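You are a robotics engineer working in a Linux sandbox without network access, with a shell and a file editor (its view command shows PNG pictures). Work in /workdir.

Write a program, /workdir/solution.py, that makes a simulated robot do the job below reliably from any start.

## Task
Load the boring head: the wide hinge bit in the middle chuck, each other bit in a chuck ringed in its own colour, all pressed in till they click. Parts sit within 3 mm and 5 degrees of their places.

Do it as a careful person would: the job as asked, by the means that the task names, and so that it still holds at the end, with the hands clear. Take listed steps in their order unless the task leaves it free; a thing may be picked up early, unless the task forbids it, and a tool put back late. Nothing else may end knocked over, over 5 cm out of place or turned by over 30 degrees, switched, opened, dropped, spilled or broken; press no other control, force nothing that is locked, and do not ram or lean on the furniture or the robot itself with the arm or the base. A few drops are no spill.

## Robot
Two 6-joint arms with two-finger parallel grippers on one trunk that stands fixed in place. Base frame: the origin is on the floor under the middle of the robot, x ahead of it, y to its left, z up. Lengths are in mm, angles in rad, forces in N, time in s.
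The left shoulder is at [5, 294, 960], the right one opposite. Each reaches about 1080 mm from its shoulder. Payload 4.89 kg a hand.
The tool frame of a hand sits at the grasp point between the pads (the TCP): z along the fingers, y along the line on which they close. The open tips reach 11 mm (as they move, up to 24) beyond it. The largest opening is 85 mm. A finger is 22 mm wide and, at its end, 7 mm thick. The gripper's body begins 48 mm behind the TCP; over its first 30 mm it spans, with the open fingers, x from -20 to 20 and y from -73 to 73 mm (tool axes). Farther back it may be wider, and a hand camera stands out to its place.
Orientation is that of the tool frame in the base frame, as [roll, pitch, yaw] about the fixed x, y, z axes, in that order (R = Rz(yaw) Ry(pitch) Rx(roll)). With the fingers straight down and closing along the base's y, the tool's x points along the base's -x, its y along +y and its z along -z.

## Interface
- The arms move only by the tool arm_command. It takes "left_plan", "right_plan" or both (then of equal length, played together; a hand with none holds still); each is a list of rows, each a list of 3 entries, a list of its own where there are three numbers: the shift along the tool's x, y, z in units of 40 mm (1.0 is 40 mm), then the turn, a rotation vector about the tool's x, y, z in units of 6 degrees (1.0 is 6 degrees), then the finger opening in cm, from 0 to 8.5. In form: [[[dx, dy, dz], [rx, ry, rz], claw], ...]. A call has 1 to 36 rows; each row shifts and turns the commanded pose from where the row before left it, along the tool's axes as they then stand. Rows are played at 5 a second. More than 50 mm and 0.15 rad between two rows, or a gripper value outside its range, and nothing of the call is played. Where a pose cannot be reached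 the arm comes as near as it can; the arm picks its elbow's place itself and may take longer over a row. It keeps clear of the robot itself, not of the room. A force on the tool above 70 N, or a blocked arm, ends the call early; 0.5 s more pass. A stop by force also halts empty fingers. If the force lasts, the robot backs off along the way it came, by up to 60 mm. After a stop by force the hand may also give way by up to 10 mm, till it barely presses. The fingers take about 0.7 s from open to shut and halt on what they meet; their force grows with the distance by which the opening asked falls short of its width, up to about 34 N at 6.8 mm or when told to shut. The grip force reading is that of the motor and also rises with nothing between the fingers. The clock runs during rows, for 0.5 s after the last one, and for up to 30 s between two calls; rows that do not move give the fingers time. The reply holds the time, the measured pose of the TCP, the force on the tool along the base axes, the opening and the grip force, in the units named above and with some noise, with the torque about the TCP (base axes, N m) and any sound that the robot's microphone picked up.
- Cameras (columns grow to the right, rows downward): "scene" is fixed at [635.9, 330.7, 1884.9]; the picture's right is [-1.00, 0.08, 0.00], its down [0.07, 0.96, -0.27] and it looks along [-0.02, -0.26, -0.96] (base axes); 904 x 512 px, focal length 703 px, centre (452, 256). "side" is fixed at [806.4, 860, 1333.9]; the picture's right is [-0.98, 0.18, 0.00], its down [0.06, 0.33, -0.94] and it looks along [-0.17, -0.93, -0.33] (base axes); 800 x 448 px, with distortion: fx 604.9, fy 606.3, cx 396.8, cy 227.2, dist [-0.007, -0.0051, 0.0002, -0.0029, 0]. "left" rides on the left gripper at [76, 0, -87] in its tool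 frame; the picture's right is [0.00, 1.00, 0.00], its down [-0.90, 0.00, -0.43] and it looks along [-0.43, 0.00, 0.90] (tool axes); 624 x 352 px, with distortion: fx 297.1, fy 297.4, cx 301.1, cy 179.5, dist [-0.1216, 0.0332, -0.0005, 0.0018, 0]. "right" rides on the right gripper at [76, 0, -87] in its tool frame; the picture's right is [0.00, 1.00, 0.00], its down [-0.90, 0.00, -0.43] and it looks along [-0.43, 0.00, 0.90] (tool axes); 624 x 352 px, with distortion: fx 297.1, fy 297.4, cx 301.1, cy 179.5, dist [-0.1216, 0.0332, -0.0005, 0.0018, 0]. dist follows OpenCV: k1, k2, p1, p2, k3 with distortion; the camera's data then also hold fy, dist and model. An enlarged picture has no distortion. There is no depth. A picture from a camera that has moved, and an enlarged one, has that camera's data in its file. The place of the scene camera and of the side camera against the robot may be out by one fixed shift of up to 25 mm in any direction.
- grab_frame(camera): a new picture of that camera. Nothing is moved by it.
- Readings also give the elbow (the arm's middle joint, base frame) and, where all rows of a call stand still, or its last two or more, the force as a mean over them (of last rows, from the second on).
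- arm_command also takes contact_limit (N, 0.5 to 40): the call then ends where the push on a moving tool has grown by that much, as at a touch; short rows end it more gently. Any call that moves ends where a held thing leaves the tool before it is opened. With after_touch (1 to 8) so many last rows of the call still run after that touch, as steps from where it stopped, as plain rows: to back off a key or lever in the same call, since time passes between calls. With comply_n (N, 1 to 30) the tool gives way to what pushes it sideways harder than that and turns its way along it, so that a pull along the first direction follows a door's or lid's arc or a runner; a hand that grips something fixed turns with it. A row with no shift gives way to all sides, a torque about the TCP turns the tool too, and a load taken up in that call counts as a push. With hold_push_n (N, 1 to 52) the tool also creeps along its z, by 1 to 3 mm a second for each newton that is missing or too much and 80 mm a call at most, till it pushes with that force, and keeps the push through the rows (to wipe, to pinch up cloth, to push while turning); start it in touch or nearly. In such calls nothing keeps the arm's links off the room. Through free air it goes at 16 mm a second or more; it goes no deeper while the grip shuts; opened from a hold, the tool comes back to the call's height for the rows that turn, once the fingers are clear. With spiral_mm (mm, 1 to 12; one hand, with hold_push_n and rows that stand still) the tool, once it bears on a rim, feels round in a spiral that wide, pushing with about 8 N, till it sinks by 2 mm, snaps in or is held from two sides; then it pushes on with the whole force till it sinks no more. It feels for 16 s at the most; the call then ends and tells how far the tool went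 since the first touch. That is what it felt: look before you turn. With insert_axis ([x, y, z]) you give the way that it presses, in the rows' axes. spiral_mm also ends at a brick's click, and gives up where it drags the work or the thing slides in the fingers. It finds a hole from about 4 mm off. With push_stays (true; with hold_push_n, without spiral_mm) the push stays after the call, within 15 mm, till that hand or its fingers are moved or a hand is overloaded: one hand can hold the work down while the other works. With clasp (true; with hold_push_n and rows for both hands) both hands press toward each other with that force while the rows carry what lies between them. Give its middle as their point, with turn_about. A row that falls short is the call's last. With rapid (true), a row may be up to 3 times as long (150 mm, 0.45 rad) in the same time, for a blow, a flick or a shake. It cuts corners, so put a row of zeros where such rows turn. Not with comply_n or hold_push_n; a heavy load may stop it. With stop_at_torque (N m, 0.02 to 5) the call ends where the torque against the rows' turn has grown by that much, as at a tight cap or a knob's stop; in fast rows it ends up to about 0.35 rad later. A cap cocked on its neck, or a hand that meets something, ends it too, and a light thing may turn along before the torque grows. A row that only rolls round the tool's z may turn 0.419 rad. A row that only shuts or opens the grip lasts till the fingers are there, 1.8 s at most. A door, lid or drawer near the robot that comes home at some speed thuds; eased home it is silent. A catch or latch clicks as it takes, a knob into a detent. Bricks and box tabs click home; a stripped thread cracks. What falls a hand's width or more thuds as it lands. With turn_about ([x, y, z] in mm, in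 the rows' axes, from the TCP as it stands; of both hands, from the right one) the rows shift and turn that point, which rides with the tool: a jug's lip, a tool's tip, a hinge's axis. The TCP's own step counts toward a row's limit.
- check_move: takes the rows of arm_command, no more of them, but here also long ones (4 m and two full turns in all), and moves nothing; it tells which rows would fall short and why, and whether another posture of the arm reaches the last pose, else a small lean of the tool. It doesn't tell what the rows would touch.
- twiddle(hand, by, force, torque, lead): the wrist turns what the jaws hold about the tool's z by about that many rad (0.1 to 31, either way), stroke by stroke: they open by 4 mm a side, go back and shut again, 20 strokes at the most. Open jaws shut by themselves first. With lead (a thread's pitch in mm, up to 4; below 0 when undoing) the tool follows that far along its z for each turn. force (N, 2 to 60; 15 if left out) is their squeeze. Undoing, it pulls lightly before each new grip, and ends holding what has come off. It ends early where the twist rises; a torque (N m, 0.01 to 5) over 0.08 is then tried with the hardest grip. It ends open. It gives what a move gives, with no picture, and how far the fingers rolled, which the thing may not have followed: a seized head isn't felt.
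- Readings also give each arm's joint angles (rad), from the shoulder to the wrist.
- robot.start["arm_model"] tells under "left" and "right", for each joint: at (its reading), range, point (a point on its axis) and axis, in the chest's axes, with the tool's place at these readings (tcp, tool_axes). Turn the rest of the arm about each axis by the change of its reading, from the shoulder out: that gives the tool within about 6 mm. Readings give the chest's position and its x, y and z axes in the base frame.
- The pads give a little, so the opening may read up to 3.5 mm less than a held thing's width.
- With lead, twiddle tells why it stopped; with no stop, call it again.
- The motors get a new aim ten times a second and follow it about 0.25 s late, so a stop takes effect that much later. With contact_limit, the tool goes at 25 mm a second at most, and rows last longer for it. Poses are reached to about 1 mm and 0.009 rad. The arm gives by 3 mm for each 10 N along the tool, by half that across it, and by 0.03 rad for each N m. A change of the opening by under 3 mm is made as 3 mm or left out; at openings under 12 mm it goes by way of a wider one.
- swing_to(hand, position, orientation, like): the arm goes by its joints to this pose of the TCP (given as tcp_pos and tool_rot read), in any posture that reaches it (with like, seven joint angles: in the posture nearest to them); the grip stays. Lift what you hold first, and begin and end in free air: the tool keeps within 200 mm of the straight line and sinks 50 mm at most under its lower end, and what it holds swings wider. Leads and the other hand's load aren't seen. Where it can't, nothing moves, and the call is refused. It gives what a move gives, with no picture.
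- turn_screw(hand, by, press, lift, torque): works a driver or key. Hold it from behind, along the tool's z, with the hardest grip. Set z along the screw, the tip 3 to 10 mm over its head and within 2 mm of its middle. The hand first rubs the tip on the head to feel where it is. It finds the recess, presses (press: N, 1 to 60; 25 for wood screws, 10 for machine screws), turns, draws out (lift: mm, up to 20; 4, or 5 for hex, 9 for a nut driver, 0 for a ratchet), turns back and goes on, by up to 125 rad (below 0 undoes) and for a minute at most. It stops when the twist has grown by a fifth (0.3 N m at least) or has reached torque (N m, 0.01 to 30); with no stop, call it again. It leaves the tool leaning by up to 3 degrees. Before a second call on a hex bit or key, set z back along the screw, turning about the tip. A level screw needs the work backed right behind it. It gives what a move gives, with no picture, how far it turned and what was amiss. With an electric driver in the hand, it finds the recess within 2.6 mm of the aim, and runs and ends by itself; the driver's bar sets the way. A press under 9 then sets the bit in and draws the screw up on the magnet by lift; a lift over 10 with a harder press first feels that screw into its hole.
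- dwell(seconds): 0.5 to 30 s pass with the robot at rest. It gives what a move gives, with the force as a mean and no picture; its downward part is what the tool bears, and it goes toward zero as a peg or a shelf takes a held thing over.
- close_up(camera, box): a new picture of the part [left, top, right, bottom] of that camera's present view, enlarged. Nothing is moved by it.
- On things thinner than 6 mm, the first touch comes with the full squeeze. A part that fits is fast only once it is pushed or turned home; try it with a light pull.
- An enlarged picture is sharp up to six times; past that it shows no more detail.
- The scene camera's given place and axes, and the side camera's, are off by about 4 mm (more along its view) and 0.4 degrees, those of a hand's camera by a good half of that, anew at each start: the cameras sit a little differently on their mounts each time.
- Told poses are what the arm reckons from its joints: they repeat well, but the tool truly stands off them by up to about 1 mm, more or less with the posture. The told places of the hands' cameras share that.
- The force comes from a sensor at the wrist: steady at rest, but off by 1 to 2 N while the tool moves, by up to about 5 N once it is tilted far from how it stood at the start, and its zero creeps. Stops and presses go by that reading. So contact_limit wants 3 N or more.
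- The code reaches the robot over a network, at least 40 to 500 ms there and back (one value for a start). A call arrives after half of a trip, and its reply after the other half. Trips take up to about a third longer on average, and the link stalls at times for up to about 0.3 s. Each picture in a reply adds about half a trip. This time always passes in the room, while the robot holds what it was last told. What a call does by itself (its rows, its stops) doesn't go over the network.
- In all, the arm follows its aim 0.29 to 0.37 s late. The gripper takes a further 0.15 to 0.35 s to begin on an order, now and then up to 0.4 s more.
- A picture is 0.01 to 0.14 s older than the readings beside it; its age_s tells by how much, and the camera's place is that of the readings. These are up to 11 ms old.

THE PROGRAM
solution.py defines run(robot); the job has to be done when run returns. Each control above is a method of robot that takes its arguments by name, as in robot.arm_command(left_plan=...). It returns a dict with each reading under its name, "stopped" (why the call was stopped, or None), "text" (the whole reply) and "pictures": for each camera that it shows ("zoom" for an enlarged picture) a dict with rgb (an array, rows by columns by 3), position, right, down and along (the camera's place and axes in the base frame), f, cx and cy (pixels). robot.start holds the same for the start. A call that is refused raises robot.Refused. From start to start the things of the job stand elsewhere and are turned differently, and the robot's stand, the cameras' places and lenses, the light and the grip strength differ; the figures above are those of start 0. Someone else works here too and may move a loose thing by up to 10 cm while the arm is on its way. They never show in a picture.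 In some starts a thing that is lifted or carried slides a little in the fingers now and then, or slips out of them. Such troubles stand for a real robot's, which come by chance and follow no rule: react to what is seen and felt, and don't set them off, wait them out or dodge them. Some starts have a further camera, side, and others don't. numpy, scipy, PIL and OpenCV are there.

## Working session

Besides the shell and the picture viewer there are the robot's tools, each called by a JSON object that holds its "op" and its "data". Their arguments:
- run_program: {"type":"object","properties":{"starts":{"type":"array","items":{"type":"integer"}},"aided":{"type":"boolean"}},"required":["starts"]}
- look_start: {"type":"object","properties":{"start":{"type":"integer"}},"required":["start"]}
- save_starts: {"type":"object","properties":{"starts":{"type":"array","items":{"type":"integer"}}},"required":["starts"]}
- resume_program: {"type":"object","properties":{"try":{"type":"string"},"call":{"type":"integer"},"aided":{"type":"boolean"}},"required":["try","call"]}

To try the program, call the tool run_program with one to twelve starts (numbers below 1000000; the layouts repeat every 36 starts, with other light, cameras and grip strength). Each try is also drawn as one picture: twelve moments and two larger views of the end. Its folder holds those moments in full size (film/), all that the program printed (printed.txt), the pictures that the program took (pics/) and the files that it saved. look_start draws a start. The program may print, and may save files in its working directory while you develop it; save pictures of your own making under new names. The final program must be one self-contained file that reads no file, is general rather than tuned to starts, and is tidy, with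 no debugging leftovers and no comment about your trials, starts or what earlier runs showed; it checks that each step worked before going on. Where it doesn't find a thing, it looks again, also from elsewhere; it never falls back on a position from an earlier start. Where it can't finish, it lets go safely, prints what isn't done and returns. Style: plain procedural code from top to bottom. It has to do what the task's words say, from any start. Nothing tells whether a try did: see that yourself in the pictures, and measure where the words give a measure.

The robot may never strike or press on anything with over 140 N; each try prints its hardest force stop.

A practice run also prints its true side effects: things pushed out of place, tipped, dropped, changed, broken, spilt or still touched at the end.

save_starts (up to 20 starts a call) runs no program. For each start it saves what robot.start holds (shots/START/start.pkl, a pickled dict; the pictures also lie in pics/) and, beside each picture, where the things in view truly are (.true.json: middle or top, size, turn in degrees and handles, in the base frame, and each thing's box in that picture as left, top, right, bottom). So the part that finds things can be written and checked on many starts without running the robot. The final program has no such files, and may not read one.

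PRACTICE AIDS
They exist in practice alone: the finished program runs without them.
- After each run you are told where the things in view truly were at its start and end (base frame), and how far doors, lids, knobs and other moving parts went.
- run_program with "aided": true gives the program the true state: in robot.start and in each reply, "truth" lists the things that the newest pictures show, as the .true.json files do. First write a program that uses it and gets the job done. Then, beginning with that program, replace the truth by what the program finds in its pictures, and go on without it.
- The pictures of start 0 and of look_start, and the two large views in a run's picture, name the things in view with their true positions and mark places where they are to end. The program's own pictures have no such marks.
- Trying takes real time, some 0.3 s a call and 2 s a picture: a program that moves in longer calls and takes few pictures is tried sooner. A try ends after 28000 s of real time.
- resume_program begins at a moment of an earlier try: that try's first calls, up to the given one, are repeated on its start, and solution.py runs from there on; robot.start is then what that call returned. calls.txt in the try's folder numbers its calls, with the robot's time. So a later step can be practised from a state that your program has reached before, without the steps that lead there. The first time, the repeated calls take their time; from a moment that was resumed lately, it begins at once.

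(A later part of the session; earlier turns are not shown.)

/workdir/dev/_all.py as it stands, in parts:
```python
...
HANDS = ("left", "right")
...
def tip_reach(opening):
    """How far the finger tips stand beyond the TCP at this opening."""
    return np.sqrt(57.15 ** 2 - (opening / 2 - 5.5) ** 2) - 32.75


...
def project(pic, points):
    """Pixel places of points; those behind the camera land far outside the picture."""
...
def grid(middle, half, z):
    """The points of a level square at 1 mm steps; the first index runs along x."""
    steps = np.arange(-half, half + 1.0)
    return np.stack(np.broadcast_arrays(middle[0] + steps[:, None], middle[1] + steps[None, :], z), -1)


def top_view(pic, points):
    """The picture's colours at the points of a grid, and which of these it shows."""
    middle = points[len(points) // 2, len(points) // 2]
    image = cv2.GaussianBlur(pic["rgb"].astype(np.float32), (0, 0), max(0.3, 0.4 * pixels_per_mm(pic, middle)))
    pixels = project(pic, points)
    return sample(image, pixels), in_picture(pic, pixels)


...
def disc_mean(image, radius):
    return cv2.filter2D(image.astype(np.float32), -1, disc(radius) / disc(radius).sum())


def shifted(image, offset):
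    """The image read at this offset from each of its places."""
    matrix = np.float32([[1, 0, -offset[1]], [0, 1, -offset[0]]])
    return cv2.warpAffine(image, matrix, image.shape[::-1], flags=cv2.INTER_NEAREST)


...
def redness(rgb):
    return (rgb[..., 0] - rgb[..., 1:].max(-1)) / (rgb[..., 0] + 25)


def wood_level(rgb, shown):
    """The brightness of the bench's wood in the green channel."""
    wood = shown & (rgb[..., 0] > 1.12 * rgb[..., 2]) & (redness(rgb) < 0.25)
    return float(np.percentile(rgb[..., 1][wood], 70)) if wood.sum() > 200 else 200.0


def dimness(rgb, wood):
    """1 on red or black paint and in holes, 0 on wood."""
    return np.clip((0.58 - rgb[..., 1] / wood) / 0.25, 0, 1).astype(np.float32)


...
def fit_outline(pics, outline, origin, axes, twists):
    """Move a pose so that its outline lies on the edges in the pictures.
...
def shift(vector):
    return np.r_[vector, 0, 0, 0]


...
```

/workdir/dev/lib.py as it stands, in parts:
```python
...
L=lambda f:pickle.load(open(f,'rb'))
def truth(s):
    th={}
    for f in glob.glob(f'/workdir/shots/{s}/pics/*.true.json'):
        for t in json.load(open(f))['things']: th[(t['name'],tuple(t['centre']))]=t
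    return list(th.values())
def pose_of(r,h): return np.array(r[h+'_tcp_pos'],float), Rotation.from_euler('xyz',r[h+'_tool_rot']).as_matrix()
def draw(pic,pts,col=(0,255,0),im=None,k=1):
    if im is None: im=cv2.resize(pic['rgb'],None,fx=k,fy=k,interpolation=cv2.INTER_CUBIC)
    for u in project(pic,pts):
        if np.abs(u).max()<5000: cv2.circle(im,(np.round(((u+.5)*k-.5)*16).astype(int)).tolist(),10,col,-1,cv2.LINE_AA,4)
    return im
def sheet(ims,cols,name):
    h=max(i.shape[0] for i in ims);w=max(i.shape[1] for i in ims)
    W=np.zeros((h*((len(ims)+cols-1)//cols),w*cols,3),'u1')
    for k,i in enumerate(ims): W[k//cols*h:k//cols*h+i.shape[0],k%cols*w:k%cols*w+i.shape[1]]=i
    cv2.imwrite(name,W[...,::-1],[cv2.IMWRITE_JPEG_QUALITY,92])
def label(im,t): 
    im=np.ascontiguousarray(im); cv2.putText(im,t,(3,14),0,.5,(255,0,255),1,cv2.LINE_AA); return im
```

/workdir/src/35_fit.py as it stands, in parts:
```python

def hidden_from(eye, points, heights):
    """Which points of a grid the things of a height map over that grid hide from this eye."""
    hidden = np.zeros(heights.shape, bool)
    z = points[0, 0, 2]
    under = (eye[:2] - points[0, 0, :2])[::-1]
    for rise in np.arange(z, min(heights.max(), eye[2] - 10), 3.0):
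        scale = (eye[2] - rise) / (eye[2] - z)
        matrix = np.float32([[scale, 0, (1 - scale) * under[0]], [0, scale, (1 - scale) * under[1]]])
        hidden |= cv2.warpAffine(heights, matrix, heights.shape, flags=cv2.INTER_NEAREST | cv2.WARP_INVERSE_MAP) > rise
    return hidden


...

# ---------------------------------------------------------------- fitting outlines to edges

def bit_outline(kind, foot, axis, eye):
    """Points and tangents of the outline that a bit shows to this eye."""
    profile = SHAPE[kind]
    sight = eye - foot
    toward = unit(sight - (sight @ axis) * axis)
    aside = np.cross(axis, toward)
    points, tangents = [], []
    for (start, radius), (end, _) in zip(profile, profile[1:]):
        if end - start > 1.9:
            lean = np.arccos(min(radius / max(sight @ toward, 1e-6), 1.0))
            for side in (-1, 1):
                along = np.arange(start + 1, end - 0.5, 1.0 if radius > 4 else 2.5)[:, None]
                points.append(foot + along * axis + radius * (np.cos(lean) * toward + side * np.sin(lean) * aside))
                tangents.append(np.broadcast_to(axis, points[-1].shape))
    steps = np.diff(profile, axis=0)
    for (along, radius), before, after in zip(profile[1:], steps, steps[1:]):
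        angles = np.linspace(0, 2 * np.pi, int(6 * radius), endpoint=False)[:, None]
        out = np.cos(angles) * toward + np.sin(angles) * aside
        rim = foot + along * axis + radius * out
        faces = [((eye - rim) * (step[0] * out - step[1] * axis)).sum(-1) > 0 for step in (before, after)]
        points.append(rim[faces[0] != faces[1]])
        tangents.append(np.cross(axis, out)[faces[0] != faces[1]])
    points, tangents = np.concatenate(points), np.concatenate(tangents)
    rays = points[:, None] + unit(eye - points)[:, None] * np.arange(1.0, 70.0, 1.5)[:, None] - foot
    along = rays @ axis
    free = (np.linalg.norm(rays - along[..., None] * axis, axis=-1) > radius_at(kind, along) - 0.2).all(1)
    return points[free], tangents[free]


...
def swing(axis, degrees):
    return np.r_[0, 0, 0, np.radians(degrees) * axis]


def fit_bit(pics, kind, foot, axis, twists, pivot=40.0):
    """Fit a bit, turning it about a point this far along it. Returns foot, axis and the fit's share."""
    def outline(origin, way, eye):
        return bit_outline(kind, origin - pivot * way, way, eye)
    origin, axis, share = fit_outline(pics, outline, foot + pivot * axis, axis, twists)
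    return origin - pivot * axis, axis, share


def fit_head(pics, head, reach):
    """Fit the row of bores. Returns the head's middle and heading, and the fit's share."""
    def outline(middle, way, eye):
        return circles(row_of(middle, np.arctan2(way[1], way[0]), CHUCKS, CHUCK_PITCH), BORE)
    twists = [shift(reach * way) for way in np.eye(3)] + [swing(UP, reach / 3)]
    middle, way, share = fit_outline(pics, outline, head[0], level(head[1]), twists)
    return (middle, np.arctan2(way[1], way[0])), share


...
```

View /workdir/dev/m.jpg

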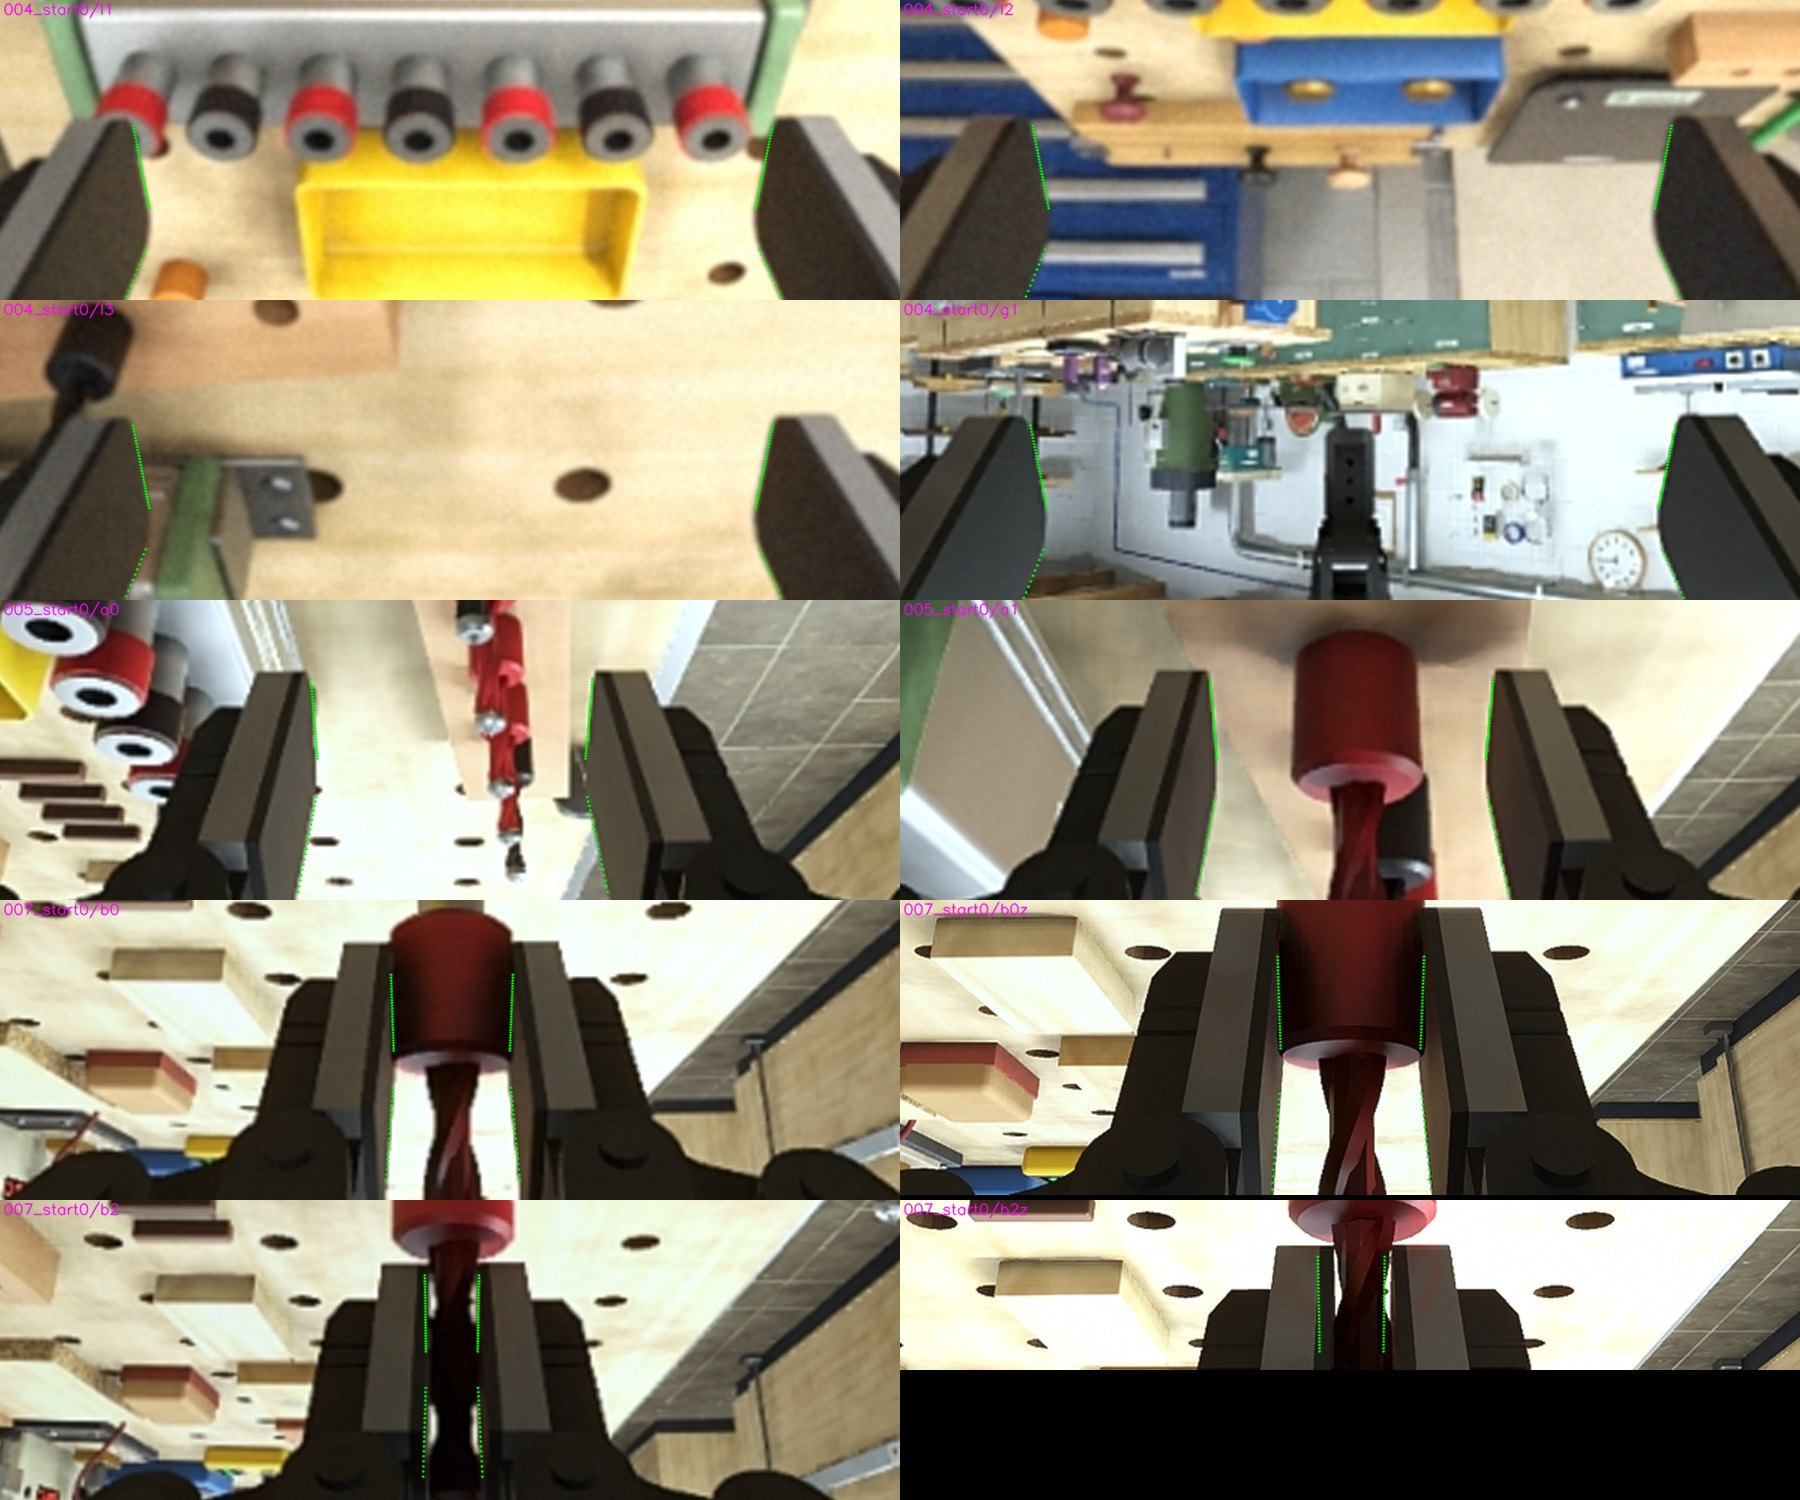

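```bash
cd /workdir; cat > dev/t6.py <<'E'
exec(open('/workdir/dev/lib.py').read())
def finger_outline(opening, origin, axes):
    tip, points, tangents = tip_reach(opening), [], []
    for side in (-1, 1):
        y = side * opening / 2
        points += [(x, y, tip) for x in np.arange(-8, 8.5)] + [(-11, y, tip - z) for z in np.arange(4, 21)]
        points += [(11, y + side * out, tip) for out in np.arange(2, 7, 0.5)]
        tangents += [(1, 0, 0)] * 17 + [(0, 0, 1)] * 17 + [(0, 1, 0)] * 10
    return origin + np.array(points) @ axes.T, np.array(tangents, float) @ axes.T
O=[];ims=[]
for s in range(36):
    st=L(f'shots/{s}/start.pkl')
    for h in HANDS:
        p=st['pictures'][h]; o,R=pose_of(st,h); w=85.0
        o2,_,sh=fit_outline([p],lambda a,b,e:finger_outline(w,a,b),o,R,[shift(4*v) for v in R.T])
        O.append(np.r_[R.T@(o-o2),sh,st[h+'_gripper_width']]); 
        if s<8:
            k=3;im=draw(p,finger_outline(w,o2,R)[0],k=k); u=(project(p,o2+R[:,2]*15)*k).astype(int)
            im=np.pad(im,((300,300),(500,500),(0,0))); ims.append(label(im[u[1]+210:u[1]+420,u[0]+50:u[0]+950],f'{s} {sh:.2f}'))
O=np.array(O); print(O[:16]); print(O.mean(0),O.std(0),np.sort(O[:,3])); G=O[O[:,3]>.6]; print(G.mean(0),G.std(0),len(G))
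sheet(ims,2,'dev/m.jpg')
E
python3 dev/t6.py
```

```text
[[-2.08 -1.76  1.55  0.64 85.2 ]
 [ 3.41 -1.46  0.46  0.42 85.2 ]
 [ 3.18 -0.62 -3.39  0.72 85.3 ]
 [-0.75  0.33  0.95  0.68 85.3 ]
 [-0.05 -1.02 -0.84  0.72 85.1 ]
 [ 5.29 -3.35 -3.14  0.39 85.1 ]
 [-1.77  0.84  3.59  0.75 85.3 ]
 [-1.12 -0.33  4.25  0.74 85.3 ]
 [ 1.8  -1.33  1.28  0.72 85.3 ]
 [-1.44 -2.13 -0.52  0.49 85.3 ]
 [-0.54 -0.36  0.19  0.76 85.2 ]
 [ 2.08 -1.39 -3.53  0.5  85.2 ]
 [ 1.9  -3.47  0.23  0.72 85.3 ]
 [ 0.31 -2.93  6.43  0.65 85.3 ]
 [-2.17 -1.    3.48  0.74 85.2 ]
 [-0.31 -3.74 -3.37  0.6  85.2 ]]
[ 0.41 -0.36  0.82  0.65 85.21] [1.83 1.65 2.54 0.1  0.09] [0.39 0.42 0.42 0.45 0.47 0.48 0.49 0.5  0.5  0.51 0.53 0.54 0.54 0.54 0.56 0.56 0.56 0.56 0.57 0.57 0.58 0.58 0.59 0.59 0.6  0.6  0.6  0.64 0.64 0.65 0.65 0.66 0.67 0.67 0.68 0.68 0.69 0.69 0.7
 0.7  0.7  0.7  0.71 0.71 0.72 0.72 0.72 0.72 0.72 0.72 0.72 0.72 0.72 0.73 0.73 0.73 0.73 0.73 0.73 0.74 0.74 0.74 0.74 0.74 0.74 0.75 0.75 0.75 0.75 0.76 0.76 0.77]
[-0.28 -0.36  1.14  0.71 85.21] [1.38 1.64 2.46 0.03 0.09] 45
```

View /workdir/dev/m.jpg

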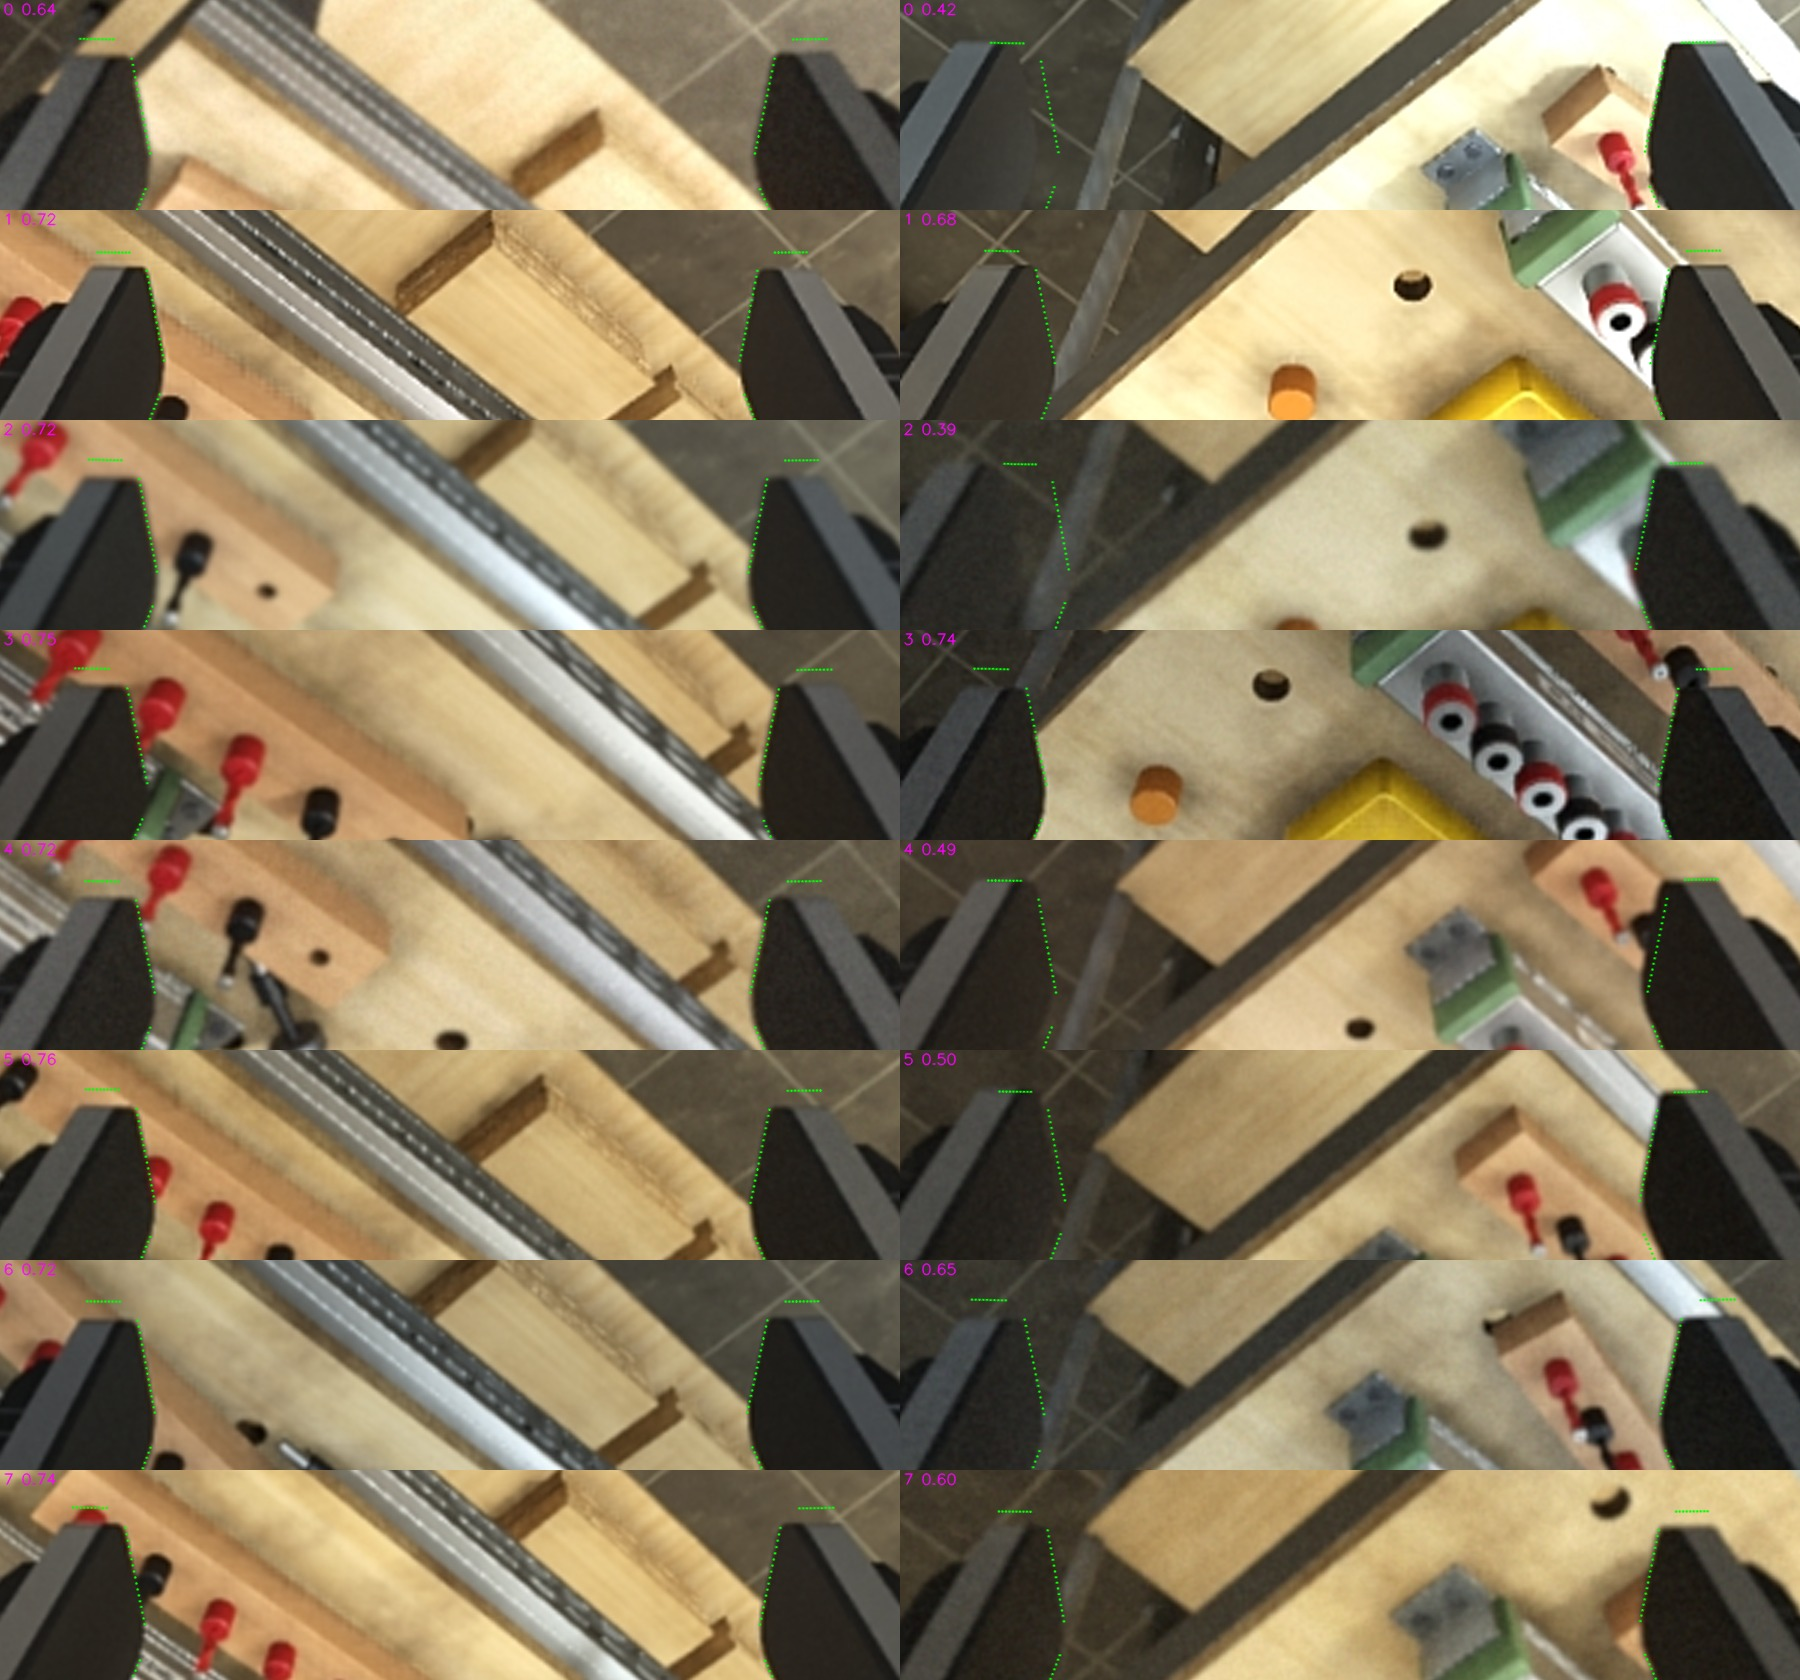

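```bash
cd /workdir; cat > src/10_head.py <<'E'
"""Load the boring head: the hinge bit in the middle chuck, each dowel bit in a chuck of its colour.

Lengths are in mm, angles in rad unless they pass through np.radians. A pose is (position, rotation
matrix). A bit has a kind, a foot (the end of its shank) and an axis (the way from there to its tip).
The head and the rack are each (middle of the top, heading of the row).
"""
from types import SimpleNamespace

import cv2
import numpy as np
from scipy import ndimage
from scipy.spatial.transform import Rotation

UP = np.array([0.0, 0.0, 1.0])
HANDS = ("left", "right")

# The parts. A bit is a stack of rods (from, to, radius); its profile is (distance from the foot, radius).
BENCH_GUESS = 900.0
CHUCKS, CHUCK_PITCH, CHUCK_HEIGHT = 7, 32.0, 87.0
SLOTS, SLOT_PITCH, RACK_HEIGHT = 7, 46.0, 30.0
SHANK, BORE = 20.0, 5.2
DOWEL_RODS = [(0, 20, 5), (20, 40, 9), (40, 79, 4)]
HINGE_RODS = [(0, 20, 5), (20, 40, 9), (40, 66, 5), (66, 78, 17.5)]
RODS = {"red": DOWEL_RODS, "black": DOWEL_RODS, "hinge": HINGE_RODS}
STEM = [(0, 0), (0, 4), (1, 5), (20, 5), (20, 8), (21, 9), (38.5, 9), (40, 7.5)]
DOWEL = np.array(STEM + [(40, 3.5), (75, 3.5), (76, 4.2), (78, 4.2), (79, 3), (79, 0)])
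HINGE = np.array(STEM + [(40, 5), (66, 5), (66, 16.5), (67, 17.5), (77, 17.5), (78, 16.5), (78, 0)])
SHAPE = {"red": DOWEL, "black": DOWEL, "hinge": HINGE}

# The arms: TCP to wrist centre, the wrist's link, its sideways offset, the stretched arm, the last joint.
WRIST, WRIST_LINK, WRIST_OFFSET, STRETCH, ROLL_LIMIT = 241.9, 100.0, 134.0, 813.0, 3.0

# Edges are sought at these distances across an expected outline.
EDGE_STEP = 0.125
EDGE_OFFSETS = np.arange(-112, 113) * EDGE_STEP


# ---------------------------------------------------------------- geometry

def length(v):
    return np.linalg.norm(v, axis=-1)


def unit(v):
    return v / np.maximum(length(v), 1e-9)[..., None]


def level(angle):
    """The level unit vector with this heading."""
    return np.stack([np.cos(angle), np.sin(angle), np.zeros_like(angle, float)], -1)


def heading_of(v):
    return np.arctan2(v[..., 1], v[..., 0])


def turn(vector):
    return Rotation.from_rotvec(vector).as_matrix()


def turn_onto(start, end):
    """The least turn that takes one unit vector onto another."""
    normal = np.cross(start, end)
    return turn(unit(normal) * np.arctan2(length(normal), start @ end))


def row_of(middle, heading, count, pitch):
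    return middle + np.outer((np.arange(count) - (count - 1) / 2) * pitch, level(heading))


def tip_reach(opening):
    """How far the finger tips stand beyond the TCP at this opening."""
    return np.sqrt(57.15 ** 2 - (opening / 2 - 5.5) ** 2) - 32.75


def radius_at(kind, along):
    return np.interp(along, *SHAPE[kind].T, left=0, right=0)


def make_bit(kind, foot, axis):
    return SimpleNamespace(kind=kind, foot=foot, axis=axis)


def lying_bit(kind, middle, heading, bench):
    """A bit at rest on the bench, its collar's shoulder over this middle."""
    slope, rise = (np.radians(10.7), 4.7) if kind == "hinge" else (0.0, 9.0)
    axis = level(heading) * np.cos(slope) + UP * np.sin(slope)
    return make_bit(kind, np.r_[(middle - 40 * axis)[:2], bench + rise], axis)


# ---------------------------------------------------------------- solids: (middle, axes, half size, round)

def block(top, heading, *size):
    return top - size[2] / 2 * UP, turn(heading * UP), np.array(size) / 2, False


def rod(foot, axis, start, end, radius):
    return foot + (start + end) / 2 * axis, turn_onto(UP, axis), np.array([radius, radius, (end - start) / 2]), True


def bit_solids(bits):
    return [rod(bit.foot, bit.axis, *part) for bit in bits for part in RODS[bit.kind]]


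def fixture_solids(head, rack):
    middle, heading = head
    solids = [block(middle - CHUCK_HEIGHT * UP, heading, 3000, 3000, 300),
              block(middle - 79 * UP, heading, 320, 48, 50), block(middle - 32 * UP, heading, 240, 52, 90)]
    solids += [block(end - 29 * UP, heading, 16, 60, 90) for end in row_of(middle, heading, 2, 250)]
    solids += [rod(chuck, UP, -60, 0, 11.5) for chuck in row_of(*head, CHUCKS, CHUCK_PITCH)]
    return solids + ([block(*rack, 330, 50, 60)] if rack else [])


def clearance(balls, radii, solids, cap=15.0):
    """For each set of balls: the least gap to the solids, up to the cap."""
    middles, radii = balls.reshape(-1, 3), np.broadcast_to(radii, balls.shape[:-1]).ravel()
    gaps, bottoms = np.full(len(middles), cap), middles[:, 2] - radii - cap
    for middle, axes, half, is_round in solids:
        extent = np.abs(axes) @ half
        near = np.flatnonzero(bottoms < middle[2] + extent[2])
        near = near[np.abs(middles[near, 0] - middle[0]) < extent[0] + radii[near] + cap]
        out = np.abs((middles[near] - middle) @ axes)
        if is_round:
            out[:, 0], out[:, 1] = length(out[:, :2]), -1e3
        out -= half
        gaps[near] = np.minimum(gaps[near], length(np.maximum(out, 0)) + np.minimum(out.max(1), 0) - radii[near])
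    return gaps.reshape(balls.shape[:-1]).min(-1)


# ---------------------------------------------------------------- the arms

def posture(job, hand, positions, ways):
    """For a tool that points these ways: its x at zero roll, the wrist's joints, and the reach to spare."""
    side = 1 if hand == "right" else -1
    centres = positions - WRIST * ways
    spans = centres - job.bases[hand]
    normals = level(heading_of(spans) + np.pi / 2 - side * np.arcsin(np.minimum(WRIST_OFFSET / length(spans[:, :2]), 1)))
    backs = unit(np.cross(normals, ways))
    second = centres + WRIST_LINK * backs
    first = second - side * WRIST_OFFSET * normals
    spare = np.minimum(STRETCH - length(first - job.bases[hand]), 400 * (0.93 - np.abs((ways * normals).sum(-1))))
    return backs, np.stack([first, second], 1), spare


def roll_of(backs, axes):
    return np.arctan2((np.cross(backs, axes[..., 0]) * axes[..., 2]).sum(-1), (backs * axes[..., 0]).sum(-1))


def reach_to_spare(job, hand, positions, axes):
    """Roughly how many mm each pose is short of the limits of the arm."""
    backs, _, spare = posture(job, hand, positions, axes[..., 2])
    return np.minimum(spare, 150 * (ROLL_LIMIT - np.abs(roll_of(backs, axes))))


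def hand_balls(opening):
    """Balls (x, y, z, radius) in the tool frame that outline the fingers, body, camera and wrist."""
    tip, face = tip_reach(opening), opening / 2
    half = [(x, face + out, tip - back, 0) for back in (0, 3, 7, 13, 19, 25, 31, 37)
            for x in np.linspace(-1, 1, 5) * (11 if back else 8.5) for out in (0, 13 if back > 6 else 7.5)]
    half += [(x, face + out, tip - back, 0) for x in (-15, -5, 5, 15) for out, back in ((20, 38), (34, 42), (34, 55))]
    half += [(x, 12 + part * (face - 2), part * (tip + 12) - 52, 2) for x in (-18, 0, 18) for part in (0, 0.5, 1)]
    half += [(0, 18, -68, 22), (0, 38, -68, 22), (0, min(face + 24, 56), -62, 20)]
    body = [(0, 0, z, 48) for z in range(-115, -300, -35)] + [(-42, 0, -103, 27), (79, 0, -100, 30), (55, 0, -118, 20)]
    return np.vstack([half, np.array(half) * (1, -1, 1, 1), body])


def held_balls(held):
    """Balls that enclose a bit given in the tool frame."""
    return np.array([np.r_[held.foot + along * held.axis, radius] for start, end, radius in RODS[held.kind]
                     for along in np.linspace(start + 4, end - 4, 4)])


def hand_clearance(job, hand, positions, axes, balls, solids):
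    joints = posture(job, hand, positions, axes[..., 2])[1]
    placed = positions[:, None] + balls[:, :3] @ axes.transpose(0, 2, 1)
    return clearance(np.concatenate([placed, joints], 1), np.r_[balls[:, 3], 65, 65], solids)
E
python3 - <<'E'
import re
s=open('/workdir/src/35_fit.py').read()
a=s.index('def hidden_from'); b=s.index('# ---------------------------------------------------------------- fitting')
new='''def hidden_from(eye, points, solids):
    """Which points of a grid these solids hide from this eye."""
    hidden, z = np.zeros(points.shape[:2], np.uint8), points[0, 0, 2]
    for middle, axes, half, is_round in solids:
        rim = level(np.radians(np.arange(0, 360, 45.0))) if is_round else np.sign(level(np.radians([45, 135, 225, 315])))
        corners = middle + (np.vstack([rim + UP, rim - UP]) * half) @ axes.T
        if z < corners[:, 2].max() < eye[2] - 10:
            shadow = eye + (corners - eye) * ((eye[2] - z) / (eye[2] - np.maximum(corners[:, 2:], z)))
            cv2.fillConvexPoly(hidden, cv2.convexHull(np.round(shadow - points[0, 0])[:, 1::-1].astype(np.int32)), 1)
    return hidden > 0


def search_lying(pic, kind, points, solids, count):
    """The likeliest places of a bit lying on the bench under this grid, as (score, bit)."""
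    bench = points[0, 0, 2]
    model = lying_bit(kind, np.zeros(3), 0.0, bench)
    # Each part: stations along the bit, what it is made of, offsets across it, and its weight.
    parts = [((5, 14), "shank", (0,), 0.75), ((25, 30, 35), "paint", (-4, 4), 1.0), ((46, 53, 60), "paint", (0,), 1.5),
             ((72,), "disc", (-12, -6, 0, 6, 12), 1.0) if kind == "hinge" else ((67, 72), "paint", (0,), 1.0)]
    probes = []
    for stations, stuff, offsets, weight in parts:
        layer = points + (model.foot[2] + np.mean(stations) * model.axis[2] - bench) * UP
        rgb, shown = top_view(pic, layer)
        shown &= ~hidden_from(pic["position"], layer, solids)
        wood = wood_level(rgb, shown)
        dim, dark = dimness(rgb, wood), dimness(rgb, 0.7 * wood)
        grey = np.clip((0.17 - (rgb[..., 0] - rgb[..., 2]) / (rgb[..., 0] + 10)) / 0.1, 0, 1)
        red = np.clip((redness(rgb) - 0.25) / 0.2, 0, 1)
        likeness = {"paint": red if kind == "red" else dark * (1 - red), "shank": grey * (1 - dark),
                    "disc": np.maximum(dim, grey)}[stuff]
        inside = disc_mean(np.where(shown, likeness, 0.25), 2)
        outside = disc_mean(np.where(shown, 1 - np.maximum(dark, 0.5 * grey), 0.6), 2)
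        for along in stations:
            probes += [(inside, along, across, weight) for across in offsets]
            probes += [(outside, along, side * (radius_at(kind, along) + 5), 0.75) for side in (-1, 1)]
        probes += [(outside, along, 0, 1.5) for along in (-6, 9, 91) if abs(along - stations[0]) < 25 and stuff != "paint"]
    total = sum(probe[3] for probe in probes)
    found = []
    for heading in np.radians(np.arange(0, 360, 6.0)):
        ahead, left = level(heading), level(heading + np.pi / 2)
        score = sum(weight / total * shifted(image, (along - 40) * ahead + across * left)
                    for image, along, across, weight in probes)
        place = np.unravel_index(score.argmax(), score.shape)
        found.append((float(score[place]), lying_bit(kind, points[place], heading, bench)))
    best = []
    for score, bit in sorted(found, key=lambda entry: -entry[0]):
        if all(length(bit.foot - other.foot) > 25 for _, other in best):
            best.append((score, bit))
    return best[:count]


'''
s=s[:a]+new+s[b:]
s=s.replace('def bit_outline(kind, foot, axis, eye):','def bit_outline(kind, foot, axis, eye):')
a=s.index('def fit_bit'); b=s.index('def fit_head')
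s=s[:a]+'''def fit_bit(pics, bit, twists, pivot=40.0):
    """Fit a bit, turning it about a point this far along it. Returns the bit and the fit's share."""
    def outline(origin, way, eye):
        return bit_outline(bit.kind, origin - pivot * way, way, eye)
    origin, axis, share = fit_outline(pics, outline, bit.foot + pivot * bit.axis, bit.axis, twists)
    return make_bit(bit.kind, origin - pivot * axis, axis), share


'''+s[b:]
a=s.index('def finger_outline')
s=s[:a]+'''def fit_fingers(pic, pose, opening):
    """Fit the edges of the two pads. Returns where the picture puts the TCP, and the fit's share."""
    tip, points, tangents = tip_reach(opening), [], []
    for y in (-opening / 2, opening / 2):
        points += [(x, y, tip) for x in np.arange(-7, 7.5)] + [(-11, y, tip - back) for back in np.arange(5, 20)]
        points += [(8.4, y + np.sign(y) * out, tip) for out in np.arange(2, 7, 0.5)]
        tangents += [(1, 0, 0)] * 15 + [(0, 0, 1)] * 15 + [(0, 1, 0)] * 10

    def outline(origin, axes, _):
        return origin + np.array(points) @ axes.T, np.array(tangents) @ axes.T
    position, _, share = fit_outline([pic], outline, *pose, [shift(5 * way) for way in np.eye(3)])
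    return position, share
'''
open('/workdir/src/35_fit.py','w').write(s)
E
cat > dev/t5.py <<'E'
exec(open('/workdir/dev/lib.py').read())
C=L('dev/coarse.pkl'); ims=[]; out={}
for s in range(36):
    p=L(f'shots/{s}/start.pkl')['pictures']['scene']; t=time.time()
    h,r,off=C[s]
    pts=grid(h[1],330,900.)
    slots=row_of(r[1],r[2],7,46)
    S=fixture_solids(h[1:],r[1:])+bit_solids([make_bit('red',x-20*UP,UP) for x in slots[:6]])
    c=search_lying(p,'hinge',pts,S,4)
    T=[x for x in truth(s) if 'hinge' in x['name']][0]
    F=[fit_bit([p],b,[shift([5,0,0]),shift([0,5,0]),swing(UP,8)]) for sc,b in c]
    k=int(np.argmax([a[0]+b[1] for a,b in zip(c,F)])); b=F[k][0]
    print(s,k,[(round(x[0],2),round(f[1],2)) for x,f in zip(c,F)],'err',(b.foot+39*b.axis+off-T['centre'])[:2],'head %.0f'%np.degrees(heading_of(b.axis)),'t %.1f'%(time.time()-t),flush=True)
    out[s]=(np.array(T['centre'])-39*b.axis,b.axis)
    k=5; im=draw(p,bit_outline('hinge',b.foot,b.axis,p['position'])[0],k=k); u=(project(p,b.foot+39*b.axis)*k).astype(int)
    im=np.pad(im,((200,200),(200,200),(0,0))); ims.append(label(im[u[1]+45:u[1]+355,u[0]+45:u[0]+355],str(s)))
sheet(ims,6,'dev/m.jpg'); pickle.dump(out,open('dev/hinge.pkl','wb'))
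E
python3 dev/t5.py
```

```text
0 0 [(0.8, 0.36), (0.78, 0.17), (0.76, 0.19), (0.76, 0.19)] err [1.67 4.34] head -135 t 1.8
1 1 [(0.77, 0.18), (0.77, 0.2), (0.77, 0.18), (0.76, 0.2)] err [-288.94 -264.12] head -87 t 1.8
2 0 [(0.9, 0.45), (0.78, 0.2), (0.77, 0.25), (0.76, 0.2)] err [4.86 2.29] head 156 t 1.6
3 0 [(0.88, 0.5), (0.79, 0.2), (0.77, 0.18), (0.76, 0.17)] err [1.78 3.32] head -57 t 1.5
4 0 [(0.84, 0.38), (0.82, 0.11), (0.77, 0.15), (0.76, 0.12)] err [ 1.2 -3.1] head 22 t 1.6
5 0 [(0.83, 0.42), (0.77, 0.23), (0.76, 0.29), (0.75, 0.24)] err [0.4  3.94] head 5 t 1.8
6 0 [(0.87, 0.52), (0.83, 0.2), (0.8, 0.2), (0.79, 0.24)] err [0.56 3.8 ] head 49 t 1.8
7 0 [(0.72, 0.32), (0.71, 0.18), (0.7, 0.13), (0.7, 0.19)] err [ 12.95 -12.63] head 128 t 1.7
8 0 [(0.87, 0.45), (0.76, 0.23), (0.76, 0.18), (0.76, 0.2)] err [3.31 3.59] head 0 t 1.7
9 0 [(0.88, 0.47), (0.76, 0.2), (0.76, 0.2), (0.75, 0.18)] err [5.59 2.51] head -63 t 1.9
10 0 [(0.89, 0.39), (0.78, 0.21), (0.76, 0.13), (0.76, 0.18)] err [2. 6.] head 54 t 1.9
11 1 [(0.81, 0.25), (0.81, 0.51), (0.76, 0.14), (0.75, 0.17)] err [ 3.49 -0.28] head -15 t 2.0
12 0 [(0.88, 0.54), (0.81, 0.23), (0.77, 0.18), (0.77, 0.19)] err [0.81 2.63] head -149 t 1.9
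13 0 [(0.92, 0.38), (0.77, 0.3), (0.75, 0.24), (0.75, 0.18)] err [ 3.12 -2.24] head 57 t 1.8
14 0 [(0.87, 0.49), (0.76, 0.19), (0.75, 0.16), (0.74, 0.17)] err [3.89 3.59] head 170 t 1.7
15 0 [(0.9, 0.47), (0.76, 0.17), (0.75, 0.15), (0.73, 0.17)] err [4.49 5.27] head 121 t 1.7
16 0 [(0.87, 0.38), (0.76, 0.19), (0.76, 0.16), (0.76, 0.2)] err [0.29 0.6 ] head -143 t 1.7
17 0 [(0.8, 0.42), (0.76, 0.19), (0.76, 0.16), (0.75, 0.2)] err [1.86 3.71] head -92 t 1.7
18 0 [(0.89, 0.53), (0.78, 0.16), (0.76, 0.17), (0.76, 0.17)] err [0.34 4.46] head -174 t 1.7
19 0 [(0.88, 0.55), (0.77, 0.18), (0.76, 0.19), (0.76, 0.17)] err [ 2.8  -1.55] head -146 t 1.6
20 3 [(0.85, 0.22), (0.79, 0.19), (0.76, 0.15), (0.76, 0.35)] err [-0.24 -0.36] head -64 t 1.7
21 0 [(0.86, 0.58), (0.76, 0.21), (0.75, 0.21), (0.75, 0.21)] err [3.28 3.23] head 179 t 1.7
22 0 [(0.82, 0.51), (0.76, 0.17), (0.74, 0.19), (0.74, 0.23)] err [3.2  1.33] head 34 t 1.6
23 0 [(0.87, 0.4), (0.82, 0.24), (0.77, 0.16), (0.76, 0.17)] err [2.82 2.3 ] head 43 t 1.7
24 0 [(0.83, 0.53), (0.77, 0.24), (0.77, 0.24), (0.75, 0.24)] err [ 2.92 -0.97] head -168 t 1.6
25 0 [(0.87, 0.47), (0.76, 0.12), (0.76, 0.16), (0.75, 0.27)] err [-0.38 -1.11] head -136 t 1.7
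26 0 [(0.88, 0.39), (0.85, 0.19), (0.76, 0.15), (0.76, 0.25)] err [1.31 3.77] head 46 t 1.6
27 0 [(0.88, 0.62), (0.77, 0.17), (0.77, 0.18), (0.76, 0.12)] err [ 0.7  -1.47] head -145 t 1.6
28 0 [(0.87, 0.46), (0.85, 0.22), (0.73, 0.22), (0.7, 0.15)] err [0.28 0.95] head 65 t 1.8
29 0 [(0.85, 0.41), (0.79, 0.14), (0.77, 0.17), (0.76, 0.2)] err [1.35 0.31] head -168 t 1.7
30 0 [(0.84, 0.37), (0.8, 0.29), (0.79, 0.24), (0.75, 0.18)] err [1.86 2.8 ] head -48 t 1.7
31 0 [(0.85, 0.48), (0.79, 0.14), (0.78, 0.24), (0.78, 0.22)] err [-0.89 -0.65] head 36 t 1.7
32 0 [(0.85, 0.53), (0.76, 0.2), (0.75, 0.27), (0.74, 0.25)] err [-1.1   5.98] head 18 t 1.6
33 0 [(0.88, 0.49), (0.78, 0.2), (0.77, 0.19), (0.75, 0.15)] err [0.45 1.11] head 0 t 1.6
34 0 [(0.85, 0.43), (0.79, 0.23), (0.75, 0.13), (0.74, 0.1)] err [0.21 1.21] head 126 t 1.7
35 0 [(0.87, 0.48), (0.78, 0.25), (0.77, 0.14), (0.75, 0.16)] err [-1.41  1.41] head -132 t 1.6
```

```bash
cd /workdir; cat > dev/t7.py <<'E'
exec(open('/workdir/dev/lib.py').read())
C=L('dev/coarse.pkl'); ims=[]
for s in (1,7,20,0,26,28):
    p=L(f'shots/{s}/start.pkl')['pictures']['scene']; h,r,off=C[s]
    pts=grid(h[1],330,900.); slots=row_of(r[1],r[2],7,46)
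    S=fixture_solids(h[1:],r[1:])+bit_solids([make_bit('red',x-20*UP,UP) for x in slots[:6]])
    im=p['rgb'].copy()
    for k,(sc,b) in enumerate(search_lying(p,'hinge',pts,S,4)):
        draw(p,bit_outline('hinge',b.foot,b.axis,p['position'])[0][::3],im=im,col=[(0,255,0),(0,255,255),(255,0,255),(0,0,255)][k])
    ims.append(label(im,str(s)))
sheet(ims,2,'dev/m.jpg')
E
python3 dev/t7.py
```

```text
(no output)
```

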